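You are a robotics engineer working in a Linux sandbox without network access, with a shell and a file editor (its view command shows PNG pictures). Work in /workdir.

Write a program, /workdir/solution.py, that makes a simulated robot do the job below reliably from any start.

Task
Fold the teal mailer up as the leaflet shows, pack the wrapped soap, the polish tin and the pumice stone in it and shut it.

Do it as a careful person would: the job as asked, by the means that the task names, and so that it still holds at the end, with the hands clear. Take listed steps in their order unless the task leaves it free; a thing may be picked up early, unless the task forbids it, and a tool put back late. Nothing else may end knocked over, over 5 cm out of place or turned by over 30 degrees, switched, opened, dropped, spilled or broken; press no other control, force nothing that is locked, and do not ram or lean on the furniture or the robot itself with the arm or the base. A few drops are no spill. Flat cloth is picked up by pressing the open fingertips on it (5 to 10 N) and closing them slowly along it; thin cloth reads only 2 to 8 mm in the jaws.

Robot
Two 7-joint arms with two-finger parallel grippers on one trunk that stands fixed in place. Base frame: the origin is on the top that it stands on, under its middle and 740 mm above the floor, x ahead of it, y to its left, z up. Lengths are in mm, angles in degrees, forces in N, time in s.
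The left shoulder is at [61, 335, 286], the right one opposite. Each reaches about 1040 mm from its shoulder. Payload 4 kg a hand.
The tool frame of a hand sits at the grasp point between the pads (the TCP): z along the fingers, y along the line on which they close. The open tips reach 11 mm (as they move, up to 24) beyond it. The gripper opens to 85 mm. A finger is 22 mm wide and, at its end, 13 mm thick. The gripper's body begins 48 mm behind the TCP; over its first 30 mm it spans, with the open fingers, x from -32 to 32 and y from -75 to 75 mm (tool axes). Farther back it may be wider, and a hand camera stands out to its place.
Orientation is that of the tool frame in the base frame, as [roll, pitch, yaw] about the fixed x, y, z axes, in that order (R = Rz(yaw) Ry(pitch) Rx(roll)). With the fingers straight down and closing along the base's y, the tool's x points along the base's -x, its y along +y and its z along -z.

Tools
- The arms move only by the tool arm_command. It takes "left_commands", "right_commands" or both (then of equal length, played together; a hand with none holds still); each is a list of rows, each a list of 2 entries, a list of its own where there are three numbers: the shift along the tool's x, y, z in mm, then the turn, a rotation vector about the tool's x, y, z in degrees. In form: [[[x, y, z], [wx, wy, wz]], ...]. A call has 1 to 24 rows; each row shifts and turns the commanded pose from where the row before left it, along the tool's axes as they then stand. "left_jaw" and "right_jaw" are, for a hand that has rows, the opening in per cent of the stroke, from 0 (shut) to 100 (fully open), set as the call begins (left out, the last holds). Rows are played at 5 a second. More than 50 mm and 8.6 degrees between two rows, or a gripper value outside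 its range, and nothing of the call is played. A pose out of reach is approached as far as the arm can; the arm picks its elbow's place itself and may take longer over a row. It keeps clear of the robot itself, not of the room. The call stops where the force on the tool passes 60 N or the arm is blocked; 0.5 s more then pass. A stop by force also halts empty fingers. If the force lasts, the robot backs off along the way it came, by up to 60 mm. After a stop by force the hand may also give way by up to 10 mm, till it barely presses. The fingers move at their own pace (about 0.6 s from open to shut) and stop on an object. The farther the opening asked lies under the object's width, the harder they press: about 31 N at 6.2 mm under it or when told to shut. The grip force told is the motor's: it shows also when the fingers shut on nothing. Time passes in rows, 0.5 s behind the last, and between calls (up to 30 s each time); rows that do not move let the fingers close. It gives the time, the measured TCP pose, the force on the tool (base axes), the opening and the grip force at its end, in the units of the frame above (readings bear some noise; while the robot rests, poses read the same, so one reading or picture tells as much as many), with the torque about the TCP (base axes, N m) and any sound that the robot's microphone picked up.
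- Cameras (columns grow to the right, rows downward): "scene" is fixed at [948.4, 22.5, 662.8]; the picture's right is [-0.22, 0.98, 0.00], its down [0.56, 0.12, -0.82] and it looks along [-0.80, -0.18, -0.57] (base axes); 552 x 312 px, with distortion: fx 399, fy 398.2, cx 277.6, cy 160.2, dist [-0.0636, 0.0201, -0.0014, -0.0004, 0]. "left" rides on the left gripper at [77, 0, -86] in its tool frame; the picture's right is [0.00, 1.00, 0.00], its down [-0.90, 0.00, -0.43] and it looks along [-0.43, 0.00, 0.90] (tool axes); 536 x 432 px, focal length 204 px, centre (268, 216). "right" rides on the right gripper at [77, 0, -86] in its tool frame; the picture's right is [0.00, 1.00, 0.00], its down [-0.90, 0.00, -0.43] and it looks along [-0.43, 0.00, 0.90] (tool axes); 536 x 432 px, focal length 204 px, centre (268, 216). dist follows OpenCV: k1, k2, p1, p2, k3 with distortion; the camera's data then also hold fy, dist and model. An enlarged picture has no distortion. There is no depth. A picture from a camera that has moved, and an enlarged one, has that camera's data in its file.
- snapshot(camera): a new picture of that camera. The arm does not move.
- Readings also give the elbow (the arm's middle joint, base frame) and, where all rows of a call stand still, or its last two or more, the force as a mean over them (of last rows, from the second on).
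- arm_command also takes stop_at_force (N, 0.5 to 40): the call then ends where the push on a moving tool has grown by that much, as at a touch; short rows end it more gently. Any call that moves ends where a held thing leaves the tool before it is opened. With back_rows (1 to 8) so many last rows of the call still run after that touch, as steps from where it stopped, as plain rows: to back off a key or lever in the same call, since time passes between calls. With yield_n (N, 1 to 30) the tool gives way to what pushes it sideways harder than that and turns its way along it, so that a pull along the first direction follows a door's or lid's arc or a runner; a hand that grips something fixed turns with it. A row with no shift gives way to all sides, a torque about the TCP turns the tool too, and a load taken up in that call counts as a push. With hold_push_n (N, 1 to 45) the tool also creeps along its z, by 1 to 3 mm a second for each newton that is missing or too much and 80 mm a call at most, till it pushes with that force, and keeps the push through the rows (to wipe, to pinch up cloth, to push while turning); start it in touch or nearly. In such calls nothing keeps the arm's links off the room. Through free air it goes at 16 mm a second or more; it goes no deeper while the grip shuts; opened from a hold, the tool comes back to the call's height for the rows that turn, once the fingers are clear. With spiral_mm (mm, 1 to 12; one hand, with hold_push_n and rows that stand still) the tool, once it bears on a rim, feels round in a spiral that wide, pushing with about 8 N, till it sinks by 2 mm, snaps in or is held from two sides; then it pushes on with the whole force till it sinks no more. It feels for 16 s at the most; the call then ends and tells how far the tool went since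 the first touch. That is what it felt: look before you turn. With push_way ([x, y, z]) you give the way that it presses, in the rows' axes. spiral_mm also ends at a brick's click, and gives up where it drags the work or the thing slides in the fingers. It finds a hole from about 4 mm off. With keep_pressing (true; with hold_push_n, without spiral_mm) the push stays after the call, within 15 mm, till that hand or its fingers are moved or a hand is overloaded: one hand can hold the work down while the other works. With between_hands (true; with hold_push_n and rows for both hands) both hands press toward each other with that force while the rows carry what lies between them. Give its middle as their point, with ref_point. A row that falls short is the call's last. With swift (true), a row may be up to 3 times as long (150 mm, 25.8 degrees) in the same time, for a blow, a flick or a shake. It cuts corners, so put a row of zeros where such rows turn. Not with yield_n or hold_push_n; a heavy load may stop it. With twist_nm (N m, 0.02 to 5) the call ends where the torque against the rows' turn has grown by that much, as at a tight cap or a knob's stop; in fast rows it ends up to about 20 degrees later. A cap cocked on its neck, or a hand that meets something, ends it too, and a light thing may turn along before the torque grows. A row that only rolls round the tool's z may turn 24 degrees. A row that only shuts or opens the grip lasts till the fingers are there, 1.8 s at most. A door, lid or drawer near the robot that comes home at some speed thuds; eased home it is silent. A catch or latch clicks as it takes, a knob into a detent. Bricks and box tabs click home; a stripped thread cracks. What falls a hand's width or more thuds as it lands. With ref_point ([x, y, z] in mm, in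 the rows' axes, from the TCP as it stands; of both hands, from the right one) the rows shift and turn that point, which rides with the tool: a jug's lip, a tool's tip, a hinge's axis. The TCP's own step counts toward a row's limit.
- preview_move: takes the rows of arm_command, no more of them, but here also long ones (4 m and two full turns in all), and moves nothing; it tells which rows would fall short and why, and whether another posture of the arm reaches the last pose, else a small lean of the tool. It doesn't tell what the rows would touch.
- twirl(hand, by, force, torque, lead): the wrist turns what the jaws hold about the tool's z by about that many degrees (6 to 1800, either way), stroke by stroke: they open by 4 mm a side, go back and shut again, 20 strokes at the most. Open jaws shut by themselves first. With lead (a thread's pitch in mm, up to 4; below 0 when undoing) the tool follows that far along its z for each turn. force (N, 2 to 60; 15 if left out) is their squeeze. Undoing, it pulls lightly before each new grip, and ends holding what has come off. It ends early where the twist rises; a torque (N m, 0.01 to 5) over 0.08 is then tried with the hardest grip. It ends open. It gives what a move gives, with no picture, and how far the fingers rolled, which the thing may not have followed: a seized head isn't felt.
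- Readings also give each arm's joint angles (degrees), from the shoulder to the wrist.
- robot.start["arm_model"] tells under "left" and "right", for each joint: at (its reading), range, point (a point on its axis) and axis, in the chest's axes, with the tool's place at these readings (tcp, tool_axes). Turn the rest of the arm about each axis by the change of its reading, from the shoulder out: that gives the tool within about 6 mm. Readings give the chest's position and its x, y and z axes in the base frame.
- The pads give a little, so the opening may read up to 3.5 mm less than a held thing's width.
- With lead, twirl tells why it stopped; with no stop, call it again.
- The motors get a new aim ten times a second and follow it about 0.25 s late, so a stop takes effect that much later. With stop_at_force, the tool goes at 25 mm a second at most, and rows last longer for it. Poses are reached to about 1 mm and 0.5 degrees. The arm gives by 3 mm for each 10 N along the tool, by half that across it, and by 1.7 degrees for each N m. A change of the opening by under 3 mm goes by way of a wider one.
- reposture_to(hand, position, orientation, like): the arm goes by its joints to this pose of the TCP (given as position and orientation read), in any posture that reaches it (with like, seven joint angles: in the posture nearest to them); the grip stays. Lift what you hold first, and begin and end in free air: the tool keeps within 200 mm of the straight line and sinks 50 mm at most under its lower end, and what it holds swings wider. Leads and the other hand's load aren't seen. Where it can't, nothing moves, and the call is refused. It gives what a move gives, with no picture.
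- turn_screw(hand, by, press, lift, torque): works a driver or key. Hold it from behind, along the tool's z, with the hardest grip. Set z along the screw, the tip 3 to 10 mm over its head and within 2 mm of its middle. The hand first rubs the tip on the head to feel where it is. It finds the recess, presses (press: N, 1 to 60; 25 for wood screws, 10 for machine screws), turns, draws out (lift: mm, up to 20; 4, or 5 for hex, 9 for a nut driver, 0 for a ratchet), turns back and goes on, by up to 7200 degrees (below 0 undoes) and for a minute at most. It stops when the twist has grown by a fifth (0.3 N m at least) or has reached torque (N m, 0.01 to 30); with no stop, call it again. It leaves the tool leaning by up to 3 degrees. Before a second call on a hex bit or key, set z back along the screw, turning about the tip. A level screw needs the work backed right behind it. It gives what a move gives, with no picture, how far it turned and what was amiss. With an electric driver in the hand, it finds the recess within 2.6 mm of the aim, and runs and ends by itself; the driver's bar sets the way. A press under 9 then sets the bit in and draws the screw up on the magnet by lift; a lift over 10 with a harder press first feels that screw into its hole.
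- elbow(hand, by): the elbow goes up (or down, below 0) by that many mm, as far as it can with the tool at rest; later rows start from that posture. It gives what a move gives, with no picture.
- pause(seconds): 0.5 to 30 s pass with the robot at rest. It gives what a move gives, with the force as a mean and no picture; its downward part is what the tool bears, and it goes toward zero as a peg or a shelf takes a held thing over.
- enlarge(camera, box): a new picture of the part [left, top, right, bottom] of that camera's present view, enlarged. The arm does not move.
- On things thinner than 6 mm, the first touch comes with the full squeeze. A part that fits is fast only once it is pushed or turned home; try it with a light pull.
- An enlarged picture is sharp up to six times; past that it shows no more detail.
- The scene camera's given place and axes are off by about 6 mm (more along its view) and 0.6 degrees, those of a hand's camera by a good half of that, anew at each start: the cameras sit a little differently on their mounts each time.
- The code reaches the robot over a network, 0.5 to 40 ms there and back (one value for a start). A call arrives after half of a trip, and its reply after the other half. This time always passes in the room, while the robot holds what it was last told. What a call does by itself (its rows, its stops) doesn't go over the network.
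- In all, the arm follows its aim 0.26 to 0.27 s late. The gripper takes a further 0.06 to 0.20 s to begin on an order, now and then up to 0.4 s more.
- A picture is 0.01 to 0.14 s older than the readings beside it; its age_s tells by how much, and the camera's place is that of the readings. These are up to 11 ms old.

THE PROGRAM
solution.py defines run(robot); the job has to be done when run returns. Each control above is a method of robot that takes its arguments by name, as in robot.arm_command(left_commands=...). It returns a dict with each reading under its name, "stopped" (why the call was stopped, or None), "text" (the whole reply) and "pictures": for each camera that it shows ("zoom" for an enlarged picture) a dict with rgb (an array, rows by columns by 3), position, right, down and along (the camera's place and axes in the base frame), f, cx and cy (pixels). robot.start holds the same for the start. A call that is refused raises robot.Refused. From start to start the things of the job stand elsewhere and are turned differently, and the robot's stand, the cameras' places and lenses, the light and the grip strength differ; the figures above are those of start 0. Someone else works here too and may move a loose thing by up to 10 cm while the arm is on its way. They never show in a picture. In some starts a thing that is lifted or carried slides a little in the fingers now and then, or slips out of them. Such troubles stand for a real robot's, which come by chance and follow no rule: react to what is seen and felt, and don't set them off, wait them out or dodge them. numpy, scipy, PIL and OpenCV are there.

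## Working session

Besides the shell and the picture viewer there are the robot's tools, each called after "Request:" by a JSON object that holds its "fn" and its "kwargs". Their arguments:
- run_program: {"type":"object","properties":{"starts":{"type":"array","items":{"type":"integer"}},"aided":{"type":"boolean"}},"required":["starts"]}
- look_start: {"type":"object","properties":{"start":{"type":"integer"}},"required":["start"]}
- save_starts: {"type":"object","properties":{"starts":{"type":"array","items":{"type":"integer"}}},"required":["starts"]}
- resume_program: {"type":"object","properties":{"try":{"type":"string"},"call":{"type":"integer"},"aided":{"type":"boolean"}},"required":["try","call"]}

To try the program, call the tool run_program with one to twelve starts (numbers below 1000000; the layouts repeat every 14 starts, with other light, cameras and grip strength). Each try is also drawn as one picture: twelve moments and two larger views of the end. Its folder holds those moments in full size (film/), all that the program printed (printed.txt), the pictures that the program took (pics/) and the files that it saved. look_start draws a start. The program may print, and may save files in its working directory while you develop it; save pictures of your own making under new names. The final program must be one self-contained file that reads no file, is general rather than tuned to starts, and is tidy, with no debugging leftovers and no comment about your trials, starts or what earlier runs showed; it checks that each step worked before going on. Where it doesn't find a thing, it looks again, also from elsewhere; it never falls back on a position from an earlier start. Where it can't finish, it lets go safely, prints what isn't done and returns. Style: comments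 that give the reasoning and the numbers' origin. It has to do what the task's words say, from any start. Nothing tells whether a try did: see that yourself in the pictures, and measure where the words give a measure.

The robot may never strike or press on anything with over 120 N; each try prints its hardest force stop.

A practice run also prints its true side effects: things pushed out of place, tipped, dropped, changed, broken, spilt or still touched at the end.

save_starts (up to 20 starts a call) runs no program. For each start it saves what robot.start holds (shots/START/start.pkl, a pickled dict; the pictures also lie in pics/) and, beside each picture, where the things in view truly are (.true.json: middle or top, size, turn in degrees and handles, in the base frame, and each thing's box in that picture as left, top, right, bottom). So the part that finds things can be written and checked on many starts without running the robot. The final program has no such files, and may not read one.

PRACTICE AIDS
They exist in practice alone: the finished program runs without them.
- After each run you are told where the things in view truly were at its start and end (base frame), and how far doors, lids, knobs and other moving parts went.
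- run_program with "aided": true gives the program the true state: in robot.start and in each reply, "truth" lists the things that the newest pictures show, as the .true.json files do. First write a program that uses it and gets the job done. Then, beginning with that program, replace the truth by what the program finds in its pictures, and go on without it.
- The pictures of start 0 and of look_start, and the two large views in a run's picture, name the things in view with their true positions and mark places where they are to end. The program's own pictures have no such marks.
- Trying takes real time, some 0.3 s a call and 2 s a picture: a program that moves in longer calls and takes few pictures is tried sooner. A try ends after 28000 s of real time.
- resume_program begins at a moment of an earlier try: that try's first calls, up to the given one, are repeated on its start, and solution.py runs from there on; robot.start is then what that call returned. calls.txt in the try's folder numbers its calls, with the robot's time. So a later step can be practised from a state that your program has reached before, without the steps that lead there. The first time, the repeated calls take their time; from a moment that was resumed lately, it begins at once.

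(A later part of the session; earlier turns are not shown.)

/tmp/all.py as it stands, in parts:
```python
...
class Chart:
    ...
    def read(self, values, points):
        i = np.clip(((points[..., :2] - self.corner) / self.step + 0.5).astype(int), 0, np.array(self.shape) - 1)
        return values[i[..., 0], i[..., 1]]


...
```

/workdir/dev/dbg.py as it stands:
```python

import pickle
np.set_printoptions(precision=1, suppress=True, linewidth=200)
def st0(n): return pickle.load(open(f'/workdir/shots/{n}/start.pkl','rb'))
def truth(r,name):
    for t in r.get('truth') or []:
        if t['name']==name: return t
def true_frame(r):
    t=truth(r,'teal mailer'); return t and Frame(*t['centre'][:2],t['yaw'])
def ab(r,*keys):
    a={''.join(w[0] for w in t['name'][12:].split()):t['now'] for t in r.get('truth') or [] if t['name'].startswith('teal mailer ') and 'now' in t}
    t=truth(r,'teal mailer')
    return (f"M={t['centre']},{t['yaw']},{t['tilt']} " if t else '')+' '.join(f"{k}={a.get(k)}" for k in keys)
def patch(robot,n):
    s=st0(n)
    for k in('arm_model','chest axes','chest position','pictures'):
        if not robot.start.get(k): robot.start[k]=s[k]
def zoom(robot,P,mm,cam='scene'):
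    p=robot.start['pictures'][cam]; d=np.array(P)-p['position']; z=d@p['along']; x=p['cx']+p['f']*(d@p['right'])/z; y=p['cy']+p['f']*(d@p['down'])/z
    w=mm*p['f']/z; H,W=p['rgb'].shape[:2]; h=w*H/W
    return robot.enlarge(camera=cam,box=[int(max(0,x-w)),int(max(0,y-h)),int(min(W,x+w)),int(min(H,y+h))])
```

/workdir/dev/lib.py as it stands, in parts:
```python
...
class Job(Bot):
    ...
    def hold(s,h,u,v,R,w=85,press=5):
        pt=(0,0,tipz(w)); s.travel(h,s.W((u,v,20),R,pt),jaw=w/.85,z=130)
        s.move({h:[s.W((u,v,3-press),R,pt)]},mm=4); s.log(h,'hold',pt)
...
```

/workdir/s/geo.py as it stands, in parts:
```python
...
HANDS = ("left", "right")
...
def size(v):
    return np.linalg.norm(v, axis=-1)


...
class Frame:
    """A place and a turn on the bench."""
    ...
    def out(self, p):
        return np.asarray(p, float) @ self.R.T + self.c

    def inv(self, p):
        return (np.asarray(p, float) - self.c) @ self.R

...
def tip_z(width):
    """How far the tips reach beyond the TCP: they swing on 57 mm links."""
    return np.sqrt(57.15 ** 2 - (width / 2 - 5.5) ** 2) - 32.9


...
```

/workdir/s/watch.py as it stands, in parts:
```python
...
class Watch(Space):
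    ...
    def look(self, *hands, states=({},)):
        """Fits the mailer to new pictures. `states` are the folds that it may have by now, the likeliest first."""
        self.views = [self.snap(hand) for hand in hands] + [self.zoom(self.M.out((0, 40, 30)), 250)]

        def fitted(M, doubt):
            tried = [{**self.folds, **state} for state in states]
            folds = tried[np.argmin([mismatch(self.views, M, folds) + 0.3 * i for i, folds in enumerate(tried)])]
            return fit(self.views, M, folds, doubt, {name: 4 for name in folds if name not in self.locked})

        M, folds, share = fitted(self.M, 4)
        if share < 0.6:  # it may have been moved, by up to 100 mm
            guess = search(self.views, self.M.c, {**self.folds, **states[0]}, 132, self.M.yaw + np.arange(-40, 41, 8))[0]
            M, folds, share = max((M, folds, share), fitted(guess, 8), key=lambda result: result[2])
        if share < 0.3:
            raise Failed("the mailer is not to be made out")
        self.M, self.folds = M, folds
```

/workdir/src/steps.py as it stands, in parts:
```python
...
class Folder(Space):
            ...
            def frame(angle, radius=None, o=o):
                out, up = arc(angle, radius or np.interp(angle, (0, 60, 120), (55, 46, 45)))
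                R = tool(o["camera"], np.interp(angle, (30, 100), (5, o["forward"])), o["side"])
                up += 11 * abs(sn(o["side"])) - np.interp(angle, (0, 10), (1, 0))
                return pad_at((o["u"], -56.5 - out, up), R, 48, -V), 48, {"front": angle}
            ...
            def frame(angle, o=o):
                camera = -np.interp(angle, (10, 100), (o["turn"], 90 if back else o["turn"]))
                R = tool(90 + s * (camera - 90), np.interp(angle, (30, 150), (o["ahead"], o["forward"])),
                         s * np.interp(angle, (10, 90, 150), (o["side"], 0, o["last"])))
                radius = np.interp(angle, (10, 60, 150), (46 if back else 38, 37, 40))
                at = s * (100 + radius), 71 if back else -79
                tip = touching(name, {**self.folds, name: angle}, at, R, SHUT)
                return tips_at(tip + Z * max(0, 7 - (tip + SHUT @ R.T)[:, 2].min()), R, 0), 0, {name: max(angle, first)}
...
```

```bash
cd /workdir; export OMP_NUM_THREADS=1; (python3 dev/sim.py 0 2 4 6 8 10 12 > /tmp/simA.txt 2>&1 &) ; (python3 dev/sim.py 1 5 7 9 11 13 > /tmp/simB.txt 2>&1 &) ; sleep 570; cat /tmp/simA.txt /tmp/simB.txt | cut -c1-220
```

```text
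== layout 0 [ 136. -167.   48.]
Trying again, because the left hand finds no way
  fold_front             1.79 r 26s carryL(0.2)->[181, -137, 48]
Trying again, because the wall is not between the fingers
Trying again, because the wall is not between the fingers
Trying again, because the wall is not between the fingers
Trying again, because the wall is not between the fingers
  raise_back             1.76 r 50s carryL(0.8)->[241, -173, 30] carryL(0.8)->[241, -173, 30] carryL(0.8)->[241, -173, 30] carryL(0.8)->[241, -173, 30]
Not done: raise the back wall, fold the back wall, fold the first front ear, fold the first back ear, right the back wall, roll the first side wall, fold the second front ear, fold the second back ear, roll the second si
  cpu 76 robot 113
== layout 2 [ 203. -387.   98.]
  fold_front             1.63 l 4s
Trying again, because the pumice stone can't be set aside
Trying again, because the pumice stone can't be set aside
Trying again, because the pumice stone can't be set aside
Trying again, because the pumice stone can't be set aside
  raise_back             4.08 r 72s  soap->[-10, -610] h tin->[110, -610]
Not done: raise the back wall, fold the back wall, fold the first front ear, fold the first back ear, right the back wall, roll the first side wall, fold the second front ear, fold the second back ear, roll the second si
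  cpu 75 robot 93
== layout 4 [242. -51.  87.]
  fold_front             1.37 r 5s
  raise_back             0.35 r 12s carryR(0.0)->[312, -48, 135]
  fold_back              0.30 l 3s carryR(-0.2)->[351, -72, 90]
  fold_ear('front', 1)   0.10 l 3s carryR(0.0)->[325, -72, 90]
  fold_ear('back', -1)   1.11 r 35s carryL(-0.2)->[286, 0, 120]
Trying again, because the pumice stone can't be set aside
Trying again, because the pumice stone can't be set aside
Trying again, because the pumice stone can't be set aside
Trying again, because the pumice stone can't be set aside
Not done: pack the pumice stone, fold the first wing, fold the second wing, fold the tuck flap, shut the lid
  cpu 77 robot 327
== layout 6 [ 164. -127.   28.]
  fold_front             2.11 r 13s carryL(0.2)->[194, -127, 28]
Trying again, because the mailer can't be brought to its place
Trying again, because the mailer can't be brought to its place
Trying again, because the mailer can't be brought to its place
Trying again, because the mailer can't be brought to its place
  raise_back             1.71 r 94s
Not done: raise the back wall, fold the back wall, fold the first front ear, fold the first back ear, right the back wall, roll the first side wall, fold the second front ear, fold the second back ear, roll the second si
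  cpu 108 robot 53
== layout 8 [213. -69. 106.]
  fold_front             1.69 l 7s
  raise_back             0.76 r 17s carryR(0.2)->[327, -144, 90]
  fold_back              0.82 l 6s carryR(-0.1)->[249, -192, 45]
  fold_ear('front', 1)   0.35 l 8s carryL(0.2)->[262, -144, 90]
  roll(1,)               0.57 l 5s carryR(0.0)->[275, -120, 90]
  fold_ear('front', -1)  0.10 r 20s carryL(0.0)->[249, -24, 105]
  fold_wing(1,)          0.79 l 8s carryR(0.2)->[249, -48, 75]
  fold_wing(-1,)         1.09 r 6s carryR(0.1)->[275, 24, 90]
  cpu 114 robot 459
== layout 10 [224. -33. 100.]
  fold_front             1.90 l 6s
  raise_back             0.76 r 12s carryR(0.2)->[331, -144, 90]
  fold_back              0.87 l 5s carryR(-0.1)->[240, -192, 45]
  fold_ear('front', 1)   0.35 l 7s carryL(0.2)->[266, -144, 90]
  fold_ear('front', -1)  0.10 r 16s carryL(0.0)->[253, -48, 105]
  fold_wing(1,)          0.79 l 7s carryR(0.2)->[253, -48, 75]
  fold_wing(-1,)         1.06 r 9s carryR(0.1)->[279, 24, 90]
  cpu 101 robot 463
== layout 1 [217. -78.  75.]
  fold_front             1.43 r 7s
  raise_back             0.76 r 11s carryR(0.2)->[331, -144, 90]
  fold_back              0.79 l 5s carryR(-0.1)->[253, -192, 45]
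  fold_ear('front', 1)   0.35 l 7s carryL(0.2)->[266, -144, 90]
  fold_ear('front', -1)  0.10 r 11s carryL(0.0)->[253, -48, 105]
  pack('polish tin', -1) 1.64 r 1s
  fold_wing(1,)          0.79 l 5s carryR(0.2)->[253, -48, 75]
  fold_wing(-1,)         1.06 r 5s carryR(0.1)->[279, 24, 90]
  cpu 75 robot 470
== layout 5 [237.  23.  84.]
  fold_front             1.43 r 5s
Trying again, because the right hand finds no way
Trying again, because the right hand finds no way
  raise_back             0.73 l 20s carryL(0.0)->[300, 0, 30]
  fold_ear('front', 1)   0.40 l 7s carryL(0.2)->[300, 0, 75]
  fold_ear('back', -1)   1.11 r 34s carryL(-0.2)->[287, 0, 120]
Trying again, because the pumice stone can't be set aside
Trying again, because the pumice stone can't be set aside
Trying again, because the pumice stone can't be set aside
Trying again, because the pumice stone can't be set aside
Not done: pack the pumice stone, fold the first wing, fold the second wing, fold the tuck flap, shut the lid
  cpu 88 robot 364
== layout 7 [ 166. -194.   46.]
  fold_front             1.89 r 11s carryL(0.2)->[226, -179, 46]
Trying again, because the mailer can't be brought to its place
Trying again, because the mailer can't be brought to its place
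Trying again, because the mailer can't be brought to its place
Trying again, because the mailer can't be brought to its place
  raise_back             1.67 r 75s
Not done: raise the back wall, fold the back wall, fold the first front ear, fold the first back ear, right the back wall, roll the first side wall, fold the second front ear, fold the second back ear, roll the second si
  cpu 85 robot 68
== layout 9 [245. -46.  99.]
  fold_front             1.37 r 6s
  raise_back             0.76 r 12s carryR(0.2)->[330, -144, 90]
  fold_back              0.79 l 6s carryR(-0.1)->[252, -192, 45]
  fold_ear('front', 1)   0.35 l 9s carryL(0.2)->[265, -144, 90]
  fold_ear('front', -1)  0.10 r 18s carryL(0.0)->[252, -48, 105]
  fold_wing(1,)          0.79 l 7s carryR(0.2)->[252, -48, 75]
  fold_wing(-1,)         1.07 r 8s carryR(0.1)->[278, 24, 90]
  cpu 109 robot 471
== layout 11 [257.  -1. 102.]
  fold_front             1.44 l 8s
  raise_back             0.35 r 20s carryR(0.0)->[300, 0, 150]
  fold_ear('front', 1)   0.11 l 8s carryR(0.0)->[300, 0, 105]
  fold_ear('back', 1)    1.23 l 44s carryR(-0.2)->[300, 0, 90]
  roll(1,)               0.15 l 3s carryR(0.2)->[300, 0, 75]
  fold_ear('back', -1)   1.11 r 41s carryL(-0.2)->[287, 0, 120]
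  pack('polish tin', -1) 2.19 r 1s
Trying again, because the pumice stone can't be set aside
Trying again, because the pumice stone can't be set aside
Trying again, because the pumice stone can't be set aside
Trying again, because the pumice stone can't be set aside
Not done: pack the pumice stone, fold the first wing, fold the second wing, fold the tuck flap, shut the lid
  cpu 134 robot 339
```

```bash
cd /workdir; cat /tmp/simA.txt /tmp/simB.txt | cut -c1-220 | tail -n +40 | grep -A14 "layout 1[23]"; head -30 runs/056_start9/calls.txt | cut -c1-200; ls runs/056_start9; cat dev/sv.py; python3 -c "
import pickle,json
print(open('shots/3/pics/'+sorted(__import__('os').listdir('shots/3/pics'))[-1]).read()[:2500])"
```

```text
1 0.1 s snapshot
2 0.1 s snapshot
3 0.2 s snapshot
4 5.7 s arm_command
5 6.5 s elbow
6 7.3 s elbow
7 7.5 s preview_move
8 10.4 s arm_command
9 11.9 s arm_command
10 11.9 s preview_move
11 14.9 s arm_command
12 15.6 s arm_command
13 15.6 s snapshot
14 15.7 s preview_move
15 18.3 s arm_command
16 19.0 s arm_command
17 19.1 s snapshot
18 19.2 s preview_move
19 21.9 s arm_command
20 21.9 s snapshot
21 22.0 s preview_move
22 24.2 s arm_command
23 24.3 s preview_move
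24 27.1 s arm_command
25 27.9 s arm_command
26 27.9 s snapshot
27 28.0 s preview_move
28 30.6 s arm_command
29 31.3 s arm_command
30 31.3 s snapshot
calls.txt
film
film.png
pics
printed.txt
solution.py
views.pkl

def run(robot):
    import time
    g=Rig(robot); w=Watch(g); raw=[]; T={t['name']:t for t in robot.start['truth']}
    snap=robot.snapshot
    class R:
        def __getattr__(s,k): return getattr(robot,k)
        def snapshot(s,camera):
            r=snap(camera=camera); raw.append((camera,r['pictures'][camera],dict(g.now,pictures=None),r.get('truth')))
            for t in r.get('truth') or []: T[t['name']]=t
            return r
    g.robot=R(); t0=time.process_time()
    try: w.survey()
    finally: pickle.dump((robot.start,raw),open('views.pkl','wb'))
    m=T['teal mailer']
    print('M',w.M.c[:2]-m['centre'][:2],round(w.M.yaw-m['yaw'],2),'edge',round(bearing(w.normal),1),round(w.edge),'views',len(w.views),'t',g.now['time'],'cpu',round(time.process_time()-t0))
    print([(n,(w.things[n].c[:2]-T[n]['centre'][:2]).round().tolist()) for n in THINGS if n in T])
{"time_s": 0.0, "things": [{"name": "teal mailer", "centre": [266.0, -64.0, 2.0], "size": [206.0, 113.0, 3.0], "yaw": 79.0, "tilt": 0, "foot_top_z": [0.0, 3.0], "box": [219, 178, 273, 212]}, {"name": "wrapped soap", "centre": [292.0, 239.0, 9.0], "size": [88.0, 50.0, 18.0], "yaw": -12.0, "tilt": 0, "foot_top_z": [0.0, 18.0], "box": [327, 162, 345, 189]}, {"name": "teal mailer inside", "top": [263.0, -63.0, 3.0], "size": [162.0, 86.0], "yaw": 79.0}, {"name": "polish tin", "centre": [206.0, 323.0, 9.0], "size": [54.0, 54.0, 18.0], "yaw": -16.0, "tilt": 0, "foot_top_z": [0.0, 18.0], "box": [343, 138, 358, 154]}, {"name": "pumice stone", "centre": [157.0, 201.0, 9.0], "size": [80.0, 36.0, 18.0], "yaw": 19.0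, "tilt": 0, "foot_top_z": [0.0, 18.0], "box": [303, 132, 324, 154]}, {"name": "teal mailer right front ear", "centre": [375.0, 42.0, 2.0], "handles": [[375.0, 62.0, 2.0]], "moves": "turns", "axis": [0.98, -0.19, 0.0], "pivot": [372.0, 17.0, 2.0], "now": -0.0, "shut_open": [90.0, 0.0], "box": [281, 206, 297, 224]}, {"name": "teal mailer front wall", "centre": [352.0, -81.0, 2.0], "moves": "turns", "axis": [-0.19, -0.98, 0.0], "pivot": [322.0, -75.0, 2.0], "now": -0.0, "shut_open": [90.0, 0.0], "box": [221, 207, 283, 231]}, {"name": "teal mailer right outer wall", "centre": [292.0, 67.0, 2.0], "moves": "turns", "axis": [0.98, -0.19, 0.0], "pivot": [287.0, 37.0, 2.0], "now": 0.0, "shut_open": [90.0, 0.0], "box": [287, 173, 300, 206]}, {"name": "teal mailer right wall top", "centre": [299.0, 100.0, 2.0], "moves": "turns", "axis": [0.98, -0.19, 0.0], "pivot": [298.0, 97.0, 2.0], "now": 0.0, "shut_open": [90.0, 0.0], "box": [296, 174, 301, 204]}, {"name": "teal mailer right inner wall", "centre": [306.0, 133.0, 2.0], "handles": [[310.0, 155.0, 2.0]], "moves": "turns", "axis": [0.98, -0.19, 0.0], "pivot": [300.0, 104.0, 2.0], "now": 0.0, "shut_open": [90.0, 0.0], "box": [298, 173, 319, 204]}, {"name": "teal mailer right back ear", "centre": [207.0, 75.0, 2.0], "handles": [[214.0, 93.0, 2.0]], "moves": "turns", "axis": [0.98, -0.19, 0.0], "pivot": [200.0, 51.0, 2.0], "now": 0.0, "shut_open": [90.0, 0.0]}, {"name": "teal mailer back wall", "centre": [181.0, -47.0, 2.0], "moves": "turns", "axis": [0.19, 0.98, 0.0], "pivot": [211.0, -53.0, 2.0], "now": -0.0, "shut_open": [90.0, 0.0], "box": [219, 160, 258, 180]}, {"name": "teal mailer left front ear", "centre": [326.0, -203.0, 2.0], "handles": [[319.0, -222.0, 2.0]], "moves": "turns", "axis": [-0.98, 0.19, 0.0], "pivo
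```

```bash
cd /workdir; cat > dev/tail.py <<'E'

import time, sys, traceback, os
RESUME=globals().get('RESUME'); STOP=globals().get('STOP',99); N0=globals().get('N0')
LOG=open('log.txt','w',buffering=1)
def log(*a): print(*a,file=LOG)
def short(c): return c and ' '.join(f'{k[:3]}={v:g}' for k,v in vars(c).items() if k not in('force','thickness'))
KEY={'front':'fw','back':'bw','lid':'l','tuck':'tf'}
for s_,c_ in((1,'r'),(-1,'l')):
    for n_,k_ in(('front ear','fe'),('back ear','be'),('outer','ow'),('top','wt'),('inner','iw'),('wing','lw')): KEY[n_,s_]=c_+k_
class Tap:
    def __init__(s,robot): s.r=robot; s.n=0; s.start=robot.start; s.Refused=robot.Refused; s.T={}; s.A={}; s.job=None; s.t=0; s.pics=0; s.take(robot.start)
    def take(s,r):
        ch=[]
        for t in r.get('truth') or []:
            s.T[t['name']]=t
            if t['name'].startswith('teal mailer ') and 'now' in t:
                k=''.join(w[0] for w in t['name'][12:].split())
                if abs(s.A.get(k,0)-t['now'])>1.5: ch.append(f"{k}={t['now']:.0f}"); s.A[k]=t['now']
        return ' '.join(ch)
    def tm(s):
        t=s.T.get('teal mailer'); M=s.job.M
        return f"dM={M.inv([*t['centre'][:2],0])[:2].round().astype(int).tolist()},{t['yaw']-M.yaw:.1f}"+(f",tilt{t['tilt']}" if t['tilt'] else '') if t and M else ''
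    def __getattr__(s,name):
        f=getattr(s.r,name)
        def call(**k):
            s.n+=1
            try: r=f(**k)
            except s.Refused as e: log(s.n,name,'REFUSED',e); raise
            ch=s.take(r); s.t=r.get('time',s.t)
            fr=[x for x in traceback.extract_stack()[:-1] if x.name not in('call','move','follow','shift','jaws','<lambda>','<listcomp>','<genexpr>')][-1]
            if name in('arm_command','pause'):
                M=s.job.M or Frame(0,0,0); out=[]
                for h in HANDS:
                    if h+'_commands' in k or name=='pause':
                        R=Rotation.from_euler('xyz',r[h+'_orientation'],degrees=True).as_matrix(); w=r[h+'_width']
                        out.append(f"{h[0].upper()}{M.inv(r[h+'_position']+R[:,2]*tip_z(np.clip(w,0,85))).round().astype(int).tolist()} F{(np.array(r[h+'_ft_force'])@M.R).round().astype(int).tolist()} w{w:.1f}".replace(', ',','))
                    elif size(np.array(r[h+'_ft_force']))>4: out.append(f"({h[0]}F{(np.array(r[h+'_ft_force'])@M.R).round().astype(int).tolist()})".replace(', ',','))
                heard=r['text'].split('heard')[1].split('\n')[0] if 'heard' in r['text'] else ''
                log(s.n,f"{s.t:.0f}s {fr.name}",*out,s.tm(),ch,heard,('STOP '+r['stopped']) if r['stopped'] else '','REACH' if 'out of reach' in r['text'] else '')
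            elif name=='preview_move':
                if 'fall short' in r['text']: log(s.n,'preview',r['text'][:260].replace('\n',' '))
            elif name in('snapshot','enlarge'):
                s.pics+=1; s.job.raw.append((s.n,k['camera'],list(r['pictures'].values())[0],dict(s.job.rig.now,pictures=None,truth=None),r.get('truth')))
            return r
        return call
_Job=Job
class Job(_Job):
    def __init__(s,rig):
        s.raw=[]; s.k=0; rig.robot.job=s; s.tap=rig.robot; super().__init__(rig)
    def choose(s,*a,**k):
        t=time.process_time(); p=super().choose(*a,**k)
        log(f'   plan {p.cost:.2f} at {p.place.row[0]} {"stay" if p.place is s.M else ""} {p.hand} [{short(p.work.choice)}] hold [{p.hold and short(p.hold.choice)}] {time.process_time()-t:.1f}s'); return p
    def look(s,*h,**k):
        n=len(s.raw); before=(s.M.row[0],dict(s.folds),set(s.locked)); t=time.process_time()
        try: return super().look(*h,**k)
        finally:
            A={''.join(w[0] for w in n[12:].split()):t['now'] for n,t in s.tap.T.items() if n.startswith('teal mailer ') and 'now' in t}
            log(f'   look#{s.tap.n} {s.M.row[0]} {s.tap.tm()} share {getattr(s,"share",0):.2f}',*[f"{KEY.get(n,n)}={a:.0f}/{A.get(KEY.get(n),np.nan):.0f}" for n,a in s.folds.items() if n not in s.locked],f'{time.process_time()-t:.1f}s')
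            raw=[(a,b,dict(c,rgb=cv2.imencode('.png',np.array(c['rgb']))[1]),d,e) for a,b,c,d,e in s.raw[n:]]
            pickle.dump(dict(before=before,k=k,raw=raw,T=s.tap.T,mounts=s.mounts,tints=s.tints,after=(s.M.row[0],s.folds)),open(f'look{s.tap.n:04d}.pkl','wb')); del s.raw[:]
    def note(s,name,frame):
        super().note(name,frame); t=s.tap.T.get(name)
        if frame and t and traceback.extract_stack()[-2].name in('spot','survey'): log('   see',name,frame.row[0],'true',t['centre'],t['yaw'])
    def save(s):
        d={k:v for k,v in vars(s).items() if k not in('rig','views','scene','raw','tap','M','things','beside','bare','near','k','last_seen','attempted','tried')}
        pickle.dump((s.tap.n,d,s.M.row[0],{k:f and f.row[0] for k,f in s.things.items()},s.rig.aim,s.tap.T,s.tap.A),open(f'state{s.k:02d}.pkl','wb'))
        if not os.path.exists('world.pkl'): pickle.dump((s.beside.astype(np.float16),s.bare,s.near),open('world.pkl','wb'))
    def load(s,d,k):
        s.tap.n,v,M,things,aim,s.tap.T,s.tap.A=pickle.load(open(f'/workdir/{d}/state{k:02d}.pkl','rb')); vars(s).update(v); s.M=Frame(*M); s.rig.aim=aim
        b,s.bare,s.near=pickle.load(open(f'/workdir/{d}/world.pkl','rb')); s.beside=np.float32(b)
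        for n,r in things.items(): s.note(n,None if r is None else Frame(*r))
        s.scene.mount=s.mounts['scene']
    def attempt(s,step):
        s.k+=1
        if RESUME and s.k<RESUME[1]: return True
        if RESUME and s.k==RESUME[1]: s.load(*RESUME)
        if s.k>1: s.save()
        if s.k>STOP: return False
        name=step.func.__name__+str(step.args) if hasattr(step,'func') else step.__name__
        log(f'=== {s.k} {name} call {s.tap.n} t {s.tap.t:.0f} cpu {time.process_time():.0f}'); return super().attempt(step)
    def recover(s,*a):
        log('FAILED',sys.exc_info()[1]); print('  step',s.k,'call',s.tap.n); return super().recover(*a)
_run=run
def run(robot):
    if RESUME:
        s=pickle.load(open(f'/workdir/{RESUME[0]}/start.pkl','rb'))
        for k in('arm_model','chest axes','chest position','pictures'): robot.start[k]=s[k]
    pickle.dump(robot.start,open('start.pkl','wb'))
    tap=Tap(robot)
    try: _run(tap)
    finally: print('calls',tap.n,'pics',tap.pics,'t',round(tap.t),'cpu',round(time.process_time()))
E
cat > b <<'E'
#!/bin/bash
# b [RESUME_DIR STEP [STOP]] : dev build
cd /workdir
if [ -n "$2" ] && [ "$1" != "-" ]; then d=$(ls -d runs/$1_start* | head -1); [ -d "runs/$1" ] && d=runs/$1; echo "RESUME=('$d',$2); STOP=${3:-99}" > /tmp/cfg.py; python3 -c "
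import pickle;print('$d call',pickle.load(open('$d/state%02d.pkl'%$2,'rb'))[0])"; else echo "STOP=${2:-99}" > /tmp/cfg.py; fi
./mk s/geo.py s/rig.py s/eyes.py s/plan.py s/watch.py s/handle.py s/steps.py dev/dbg.py /tmp/cfg.py dev/tail.py
E
chmod +x b; sed -i 's/        self.M, self.folds = M, folds$/        self.M, self.folds, self.share = M, folds, share/' s/watch.py; ./b - 4; cat /tmp/simA.txt /tmp/simB.txt | cut -c1-220 | grep -A14 "layout 1[23]"
```

```text
built
```

Request:
{"fn": "run_program", "kwargs": {"starts": [3], "aided": true}}

```text
start 3: the program ran to its end; ended at 262 s after 156 calls; force stops 0; side effects: none; picture: runs/057_start3/film.png
truly, at the start (base frame, mm): teal mailer middle [266.0, -64.0, 2.0], turned 79.0 degrees; wrapped soap middle [292.0, 239.0, 9.0], turned -12.0 degrees; teal mailer inside top [263.0, -63.0, 3.0], turned 79.0 degrees; polish tin middle [206.0, 323.0, 9.0], turned -16.0 degrees; pumice stone middle [157.0, 201.0, 9.0], turned 19.0 degrees; teal mailer right front ear middle [375.0, 42.0, 2.0], turned to -0.0 degrees (shut 90.0, open 0.0); teal mailer front wall middle [352.0, -81.0, 2.0], turned to -0.0 degrees (shut 90.0, open 0.0); teal mailer right outer wall middle [292.0, 67.0, 2.0], turned to 0.0 degrees (shut 90.0, open 0.0); teal mailer right wall top middle [299.0, 100.0, 2.0], turned to 0.0 degrees (shut 90.0, open 0.0); teal mailer right inner wall middle [306.0, 133.0, 2.0], turned to 0.0 degrees (shut 90.0, open 0.0); teal mailer right back ear middle [207.0, 75.0, 2.0], turned to 0.0 degrees (shut 90.0, open 0.0); teal mailer back wall middle [181.0, -47.0, 2.0], turned to -0.0 degrees (shut 90.0, open 0.0); teal mailer left front ear middle [326.0, -203.0, 2.0], turned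 to -0.0 degrees (shut 90.0, open 0.0); terminal cap middle [295.0, 395.0, 13.0], turned 90.0 degrees; teal mailer left outer wall middle [240.0, -196.0, 2.0], turned to -0.0 degrees (shut 90.0, open 0.0); terminal cap middle [295.0, 450.0, 13.0], turned 90.0 degrees
truly, at the end (base frame, mm): teal mailer middle [254.0, -66.0, 2.0], turned 72.0 degrees; wrapped soap middle [292.0, 239.0, 9.0], turned -12.0 degrees; teal mailer inside top [250.0, -65.0, 3.0], turned 72.0 degrees; polish tin middle [206.0, 323.0, 9.0], turned -16.0 degrees; pumice stone middle [157.0, 201.0, 9.0], turned 19.0 degrees; teal mailer right outer wall middle [296.0, 61.0, 2.0], turned to 0.1 degrees (shut 90.0, open 0.0); teal mailer right back ear middle [212.0, 79.0, 2.0], turned to 0.1 degrees (shut 90.0, open 0.0); teal mailer right wall top middle [307.0, 93.0, 2.0], turned to -0.0 degrees (shut 90.0, open 0.0); teal mailer back wall middle [171.0, -39.0, 2.0], turned to 0.1 degrees (shut 90.0, open 0.0); teal mailer right inner wall middle [317.0, 125.0, 2.0], turned to -0.0 degrees (shut 90.0, open 0.0); teal mailer right front ear middle [374.0, 26.0, 2.0], turned to 0.0 degrees (shut 90.0, open 0.0); teal mailer front wall middle [337.0, -93.0, 2.0], turned to 0.0 degrees (shut 90.0, open 0.0); teal mailer right lid wing middle [125.0, 97.0, 2.0], turned to 0.0 degrees (shut 90.0, open 0.0); teal mailer left front ear middle [297.0, -212.0, 2.0], turned to 0.0 degrees (shut 90.0, open 0.0); teal mailer left outer wall middle [212.0, -193.0, 2.0], turned to 0.2 degrees (shut 90.0, open 0.0); teal mailer lid middle [90.0, -12.0, 2.0], turned to -0.1 degrees (shut 90.0, open 0.0)
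truly, parts that move: teal mailer right front ear turns from 90 (shut) to 0 (open) degrees: -0 at the start, -0 to -0 on the way, 0 at the end; teal mailer front wall turns from 90 (shut) to 0 (open) degrees: -0 at the start, -0 to 1.2 on the way, 0 at the end; teal mailer right outer wall turns from 90 (shut) to 0 (open) degrees: 0 at the start, 0 to 0.1 on the way, 0.1 at the end; teal mailer right wall top turns from 90 (shut) to 0 (open) degrees: 0 at the start, 0 to 0 on the way, -0 at the end; teal mailer right inner wall turns from 90 (shut) to 0 (open) degrees: 0 at the start, 0 to 0 on the way, -0 at the end; teal mailer right back ear turns from 90 (shut) to 0 (open) degrees: 0 at the start, 0 to 0.1 on the way, 0.1 at the end; teal mailer back wall turns from 90 (shut) to 0 (open) degrees: -0 at the start, -0 to 0.1 on the way, 0.1 at the end; teal mailer left front ear turns from 90 (shut) to 0 (open) degrees: -0 at the start, -0 to -0 on the way, 0 at the end
Trying again, because the fold stands at only 10 degrees
  step 2 call 64
Trying again, because the fold stands at only 0 degrees
  step 2 call 96
Trying again, because the right hand finds no way
  step 2 call 122
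Trying again, because the fold stands at only -0 degrees
  step 2 call 154
Not done: fold the front wall, raise the back wall, fold the back wall, fold the first front ear, fold the first back ear, right the back wall, roll the first side wall, fold the second front ear, fold the second back ear, roll the second side wall, pack the wrapped soap, pack the polish tin, pack the pumice stone, fold the first wing, fold the second wing, fold the tuck flap, shut the lid
calls 156 pics 30 t 262 cpu 44
```

```bash
cd /workdir; cut -c1-200 runs/057_start3/log.txt | sed -n '20,110p'
```

```text
35 50s settle R[-160,-136,260] F[0,0,0] w85.3 dM=[0, 0],0.1    
37 54s travel L[44,25,31] F[-1,1,0] w0.1 dM=[0, 0],0.1    
   look#39 [266.8 -63.3  78.9] dM=[-1, 1],0.1 share 0.94 0.3s
40 56s take L[45,26,6] F[0,0,1] w0.1 dM=[-1, 1],0.1    
41 56s bear L[44,25,4] F[2,2,16] w0.1 dM=[-1, 1],0.1    
42 57s bear L[44,25,4] F[6,6,35] w0.1 dM=[-1, 1],0.1    
43 58s bear L[44,25,4] F[7,7,40] w0.1 dM=[-1, 1],0.1    
44 59s bear L[44,25,4] F[7,7,43] w0.1 dM=[-1, 1],0.1    
46 64s travel (lF[8,7,43]) R[-69,-99,26] F[0,1,0] w48.4 dM=[-2, -1],0.1    
47 65s settle (lF[8,7,42]) R[-70,-101,27] F[0,0,0] w48.4 dM=[-2, -1],0.1    
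   look#49 [266.3 -64.8  78.5] dM=[0, -1],0.5 share 0.83 0.2s
50 67s fold_front (lF[7,7,42]) R[-71,-100,2] F[0,0,0] w48.4 dM=[0, -1],0.5    
51 68s bite (lF[7,7,43]) R[-71,-100,2] F[0,-1,0] w48.4 dM=[0, -1],0.5    
52 70s bite (lF[7,7,43]) R[-71,-92,1] F[-3,-10,0] w50.4 dM=[0, 0],0.5    
53 71s bite (lF[7,8,43]) R[-72,-91,1] F[-3,-10,1] w49.7 dM=[0, 0],-0.5    
54 73s bite (lF[6,7,42]) R[-72,-91,1] F[-4,-13,2] w49.7 dM=[0, 0],-0.5    
55 74s fold_front (lF[3,0,4]) R[-73,-90,2] F[-1,-1,0] w47.2 dM=[0, 3],-1.5   STOP stopped in row 3 (right hand): the held thing left the tool; the commanded pose is now the measured one 
56 78s fold_front R[-70,-72,34] F[0,-1,-1] w47.2 dM=[0, 5],-2.5    
57 80s fold_front (lF[1,2,4]) R[-71,-96,7] F[0,0,-1] w47.2 dM=[0, 5],-2.5    
58 86s fold_front (lF[2,0,4]) R[-70,-20,46] F[0,-1,0] w47.2 dM=[0, 5],-2.5    
59 88s fold_front (lF[1,2,4]) R[-70,7,20] F[0,1,0] w47.2 dM=[0, 5],-2.5    
60 98s fold_front L[45,26,5] F[1,0,4] w0.1 R[-70,7,20] F[0,0,0] w47.2 dM=[0, 5],-2.5    
61 100s fold_front (lF[0,0,5]) R[-69,-43,98] F[-1,0,0] w47.2 dM=[0, 5],-2.5    
62 102s let_go L[45,26,51] F[-1,1,0] w0.1 dM=[0, 5],-2.5    
   look#64 [260.6 -64.7  76. ] dM=[1, 0],0.0 share 0.79 fw=10/-0 0.4s
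FAILED the fold stands at only 10 degrees
65 104s recover L[55,23,123] F[0,0,-1] w0.1 dM=[1, 0],0.0    
66 106s recover R[-66,-55,173] F[1,-1,0] w47.2 dM=[1, 0],0.0    
   plan 1.43 at [260.6 -64.7  76. ] stay right [u=-70 cam=180 sid=0 for=25] hold [u=70 v=25 cam=-90 for=0 sid=0] 5.9s
68 114s travel R[-152,-150,249] F[0,0,0] w47.2 dM=[1, 0],0.0    
70 116s travel L[69,23,25] F[-1,0,0] w0.1 dM=[1, 0],0.0    
71 117s settle L[70,26,28] F[0,1,1] w0.1 dM=[1, 0],0.0    
   look#73 [261.6 -63.5  76.3] dM=[-1, 0],-0.3 share 0.94 fw=4/-0 0.2s
74 119s take L[71,26,3] F[0,0,1] w0.1 dM=[-1, 0],-0.3    
75 120s bear L[71,26,3] F[3,3,19] w0.1 dM=[-1, 0],-0.3    
76 120s bear L[71,27,2] F[6,4,39] w0.1 dM=[-1, 0],-0.3    
77 121s bear L[71,27,2] F[6,5,41] w0.1 dM=[-1, 0],-0.3    
79 123s travel (lF[5,5,40]) R[-71,-100,27] F[1,0,0] w47.2 dM=[-1, 0],-0.3    
   look#81 [260.6 -64.1  75.9] dM=[0, 0],0.1 share 0.82 fw=2/0 0.3s
82 126s fold_front (lF[6,5,40]) R[-71,-99,3] F[1,0,1] w47.2 dM=[0, 0],0.1    
83 127s bite (lF[6,5,42]) R[-71,-99,1] F[0,0,-1] w47.2 dM=[0, 0],0.1    
84 129s bite (lF[6,5,41]) R[-71,-92,2] F[-2,-10,4] w49.8 dM=[0, 0],0.1    
85 130s bite (lF[6,5,41]) R[-72,-91,2] F[-4,-13,4] w50.4 dM=[0, 1],-0.9    
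86 131s bite (lF[6,6,42]) R[-73,-89,2] F[-5,-13,4] w51.5 dM=[0, 2],-0.9    
87 133s bite (lF[5,6,41]) R[-73,-88,2] F[-6,-14,3] w51.6 dM=[0, 2],-0.9    
88 137s fold_front (lF[5,7,40]) R[-70,-67,37] F[0,-1,1] w48.6 dM=[-2, 4],-1.9    
89 139s fold_front (lF[4,7,41]) R[-71,-96,8] F[-1,1,0] w48.6 dM=[-2, 4],-1.9    
90 144s fold_front (lF[6,6,41]) R[-71,-9,49] F[0,1,0] w48.6 dM=[-2, 4],-1.9    
91 146s fold_front (lF[5,6,40]) R[-70,8,29] F[-1,0,1] w48.6 dM=[-2, 3],-1.9    
92 156s fold_front L[70,27,2] F[4,7,40] w0.1 R[-70,8,29] F[0,0,0] w48.6 dM=[-2, 3],-1.9    
93 159s fold_front (lF[4,6,40]) R[-69,-43,105] F[0,0,-1] w48.6 dM=[-2, 3],-1.9    
94 160s let_go L[72,26,31] F[0,0,0] w0.1 dM=[-2, 3],-1.9    
   look#96 [256.3 -65.9  73.5] dM=[1, 0],0.5 share 0.83 fw=0/0 0.3s
FAILED the fold stands at only 0 degrees
97 162s recover L[73,27,106] F[1,0,0] w0.1 dM=[1, 0],0.5    
98 164s recover R[-66,-61,178] F[0,0,0] w48.6 dM=[1, 0],0.5    
   plan 1.58 at [256.3 -65.9  73.5] stay right [u=70 cam=0 sid=0 for=25] hold [u=-70 v=25 cam=90 for=0 sid=0] 6.5s
100 173s travel R[-222,-192,249] F[0,0,1] w48.6 dM=[1, 0],0.5    
101 174s settle R[-218,-193,249] F[0,0,-1] w48.6 dM=[1, 0],0.5    
103 179s travel L[-59,24,108] F[0,-1,0] w0.1 dM=[1, 0],0.5    
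104 181s travel L[-70,25,29] F[-1,1,0] w0.1 dM=[1, 0],0.5    
   look#106 [257.4 -64.2  73.7] dM=[-1, 0],0.3 share 0.92 fw=-2/0 0.3s
107 183s take L[-71,25,4] F[0,0,0] w0.1 dM=[-1, 0],0.3    
108 183s bear L[-71,25,3] F[3,2,14] w0.1 dM=[-1, 0],0.3    
109 184s bear L[-71,25,2] F[9,4,32] w0.1 dM=[-1, 0],0.3    
110 185s bear L[-71,25,2] F[9,4,38] w0.1 dM=[-1, 0],0.3    
111 186s bear L[-71,25,2] F[11,6,40] w0.1 dM=[-1, 0],0.3    
112 186s bear L[-71,25,2] F[12,6,43] w0.1 dM=[-1, 0],0.3    
113 preview right hand would fall short: row 5, 6, 7 (row 5: the arm would meet the other arm; short by 4.0 mm and 0.0 degrees; another posture of the arm reaches the last pose)
115 preview right hand would fall short: row 7, 8, 9 (row 7: the arm would meet the other arm; short by 6.0 mm and 0.0 degrees; another posture of the arm reaches the last pose)
117 preview right hand would fall short: row 10, 11, 12 (row 10: the arm would meet the other arm; short by 7.0 mm and 0.0 degrees; another posture of the arm reaches the last pose)
119 preview right hand would fall short: row 4, 6, 7, 8 (row 4: the arm would meet the other arm; short by 38.0 mm and 0.0 degrees; another posture of the arm reaches the last pose)
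121 preview right hand would fall short: row 7, 8, 9, 10, 11, 12, 13 (row 7: the arm would meet the other arm; short by 52.0 mm and 0.0 degrees; another posture of the arm reaches the last pose)
FAILED the right hand finds no way
123 193s recover L[-70,26,56] F[0,0,1] w0.1 dM=[-1, 0],0.3    
   plan 1.98 at [257.4 -64.2  73.7] stay right [u=-70 cam=0 sid=0 for=5] hold [u=70 v=25 cam=-45 for=0 sid=15] 9.1s
125 208s travel L[55,20,85] F[0,1,0] w0.1 dM=[-1, 0],0.3    
126 210s travel L[70,25,12] F[0,0,0] w0.1 dM=[-1, 0],0.3    
127 211s settle L[70,25,31] F[0,0,0] w0.1 dM=[-1, 0],0.3    
   look#129 [257.9 -64.7  73.9] dM=[-1, 1],0.1 share 0.95 fw=-1/0 0.3s
130 213s take L[71,25,6] F[1,0,5] w0.1 dM=[-1, 1],0.1    
131 214s bear L[71,25,4] F[3,3,21] w0.1 dM=[-1, 1],0.1    
132 214s bear L[71,25,4] F[4,7,37] w0.1 dM=[-1, 1],0.1    
133 215s bear L[71,25,4] F[6,8,40] w0.1 dM=[-1, 1],0.1    
134 216s bear L[71,25,4] F[7,8,43] w0.1 dM=[-1, 1],0.1    
136 220s travel (lF[7,8,43]) R[-67,-100,27] F[1,-1,-1] w48.6 dM=[-1, 1],0.1    
137 220s settle (lF[7,6,42]) R[-70,-102,26] F[0,1,0] w48.6 dM=[-1, 1],0.1    
   look#139 [258.2 -64.8  73.9] dM=[-2, 1],0.1 share 0.93 fw=-1/0 0.3s
140 223s fold_front (lF[6,8,43]) R[-69,-102,2] F[0,0,5] w48.7 dM=[-2, 1],0.1    
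141 224s bite (lF[6,6,42]) R[-69,-102,2] F[0,0,4] w48.7 dM=[-2, 1],0.1    
142 226s bite (lF[6,6,43]) R[-69,-91,3] F[-3,-7,4] w50.3 dM=[-2, 1],0.1    
```

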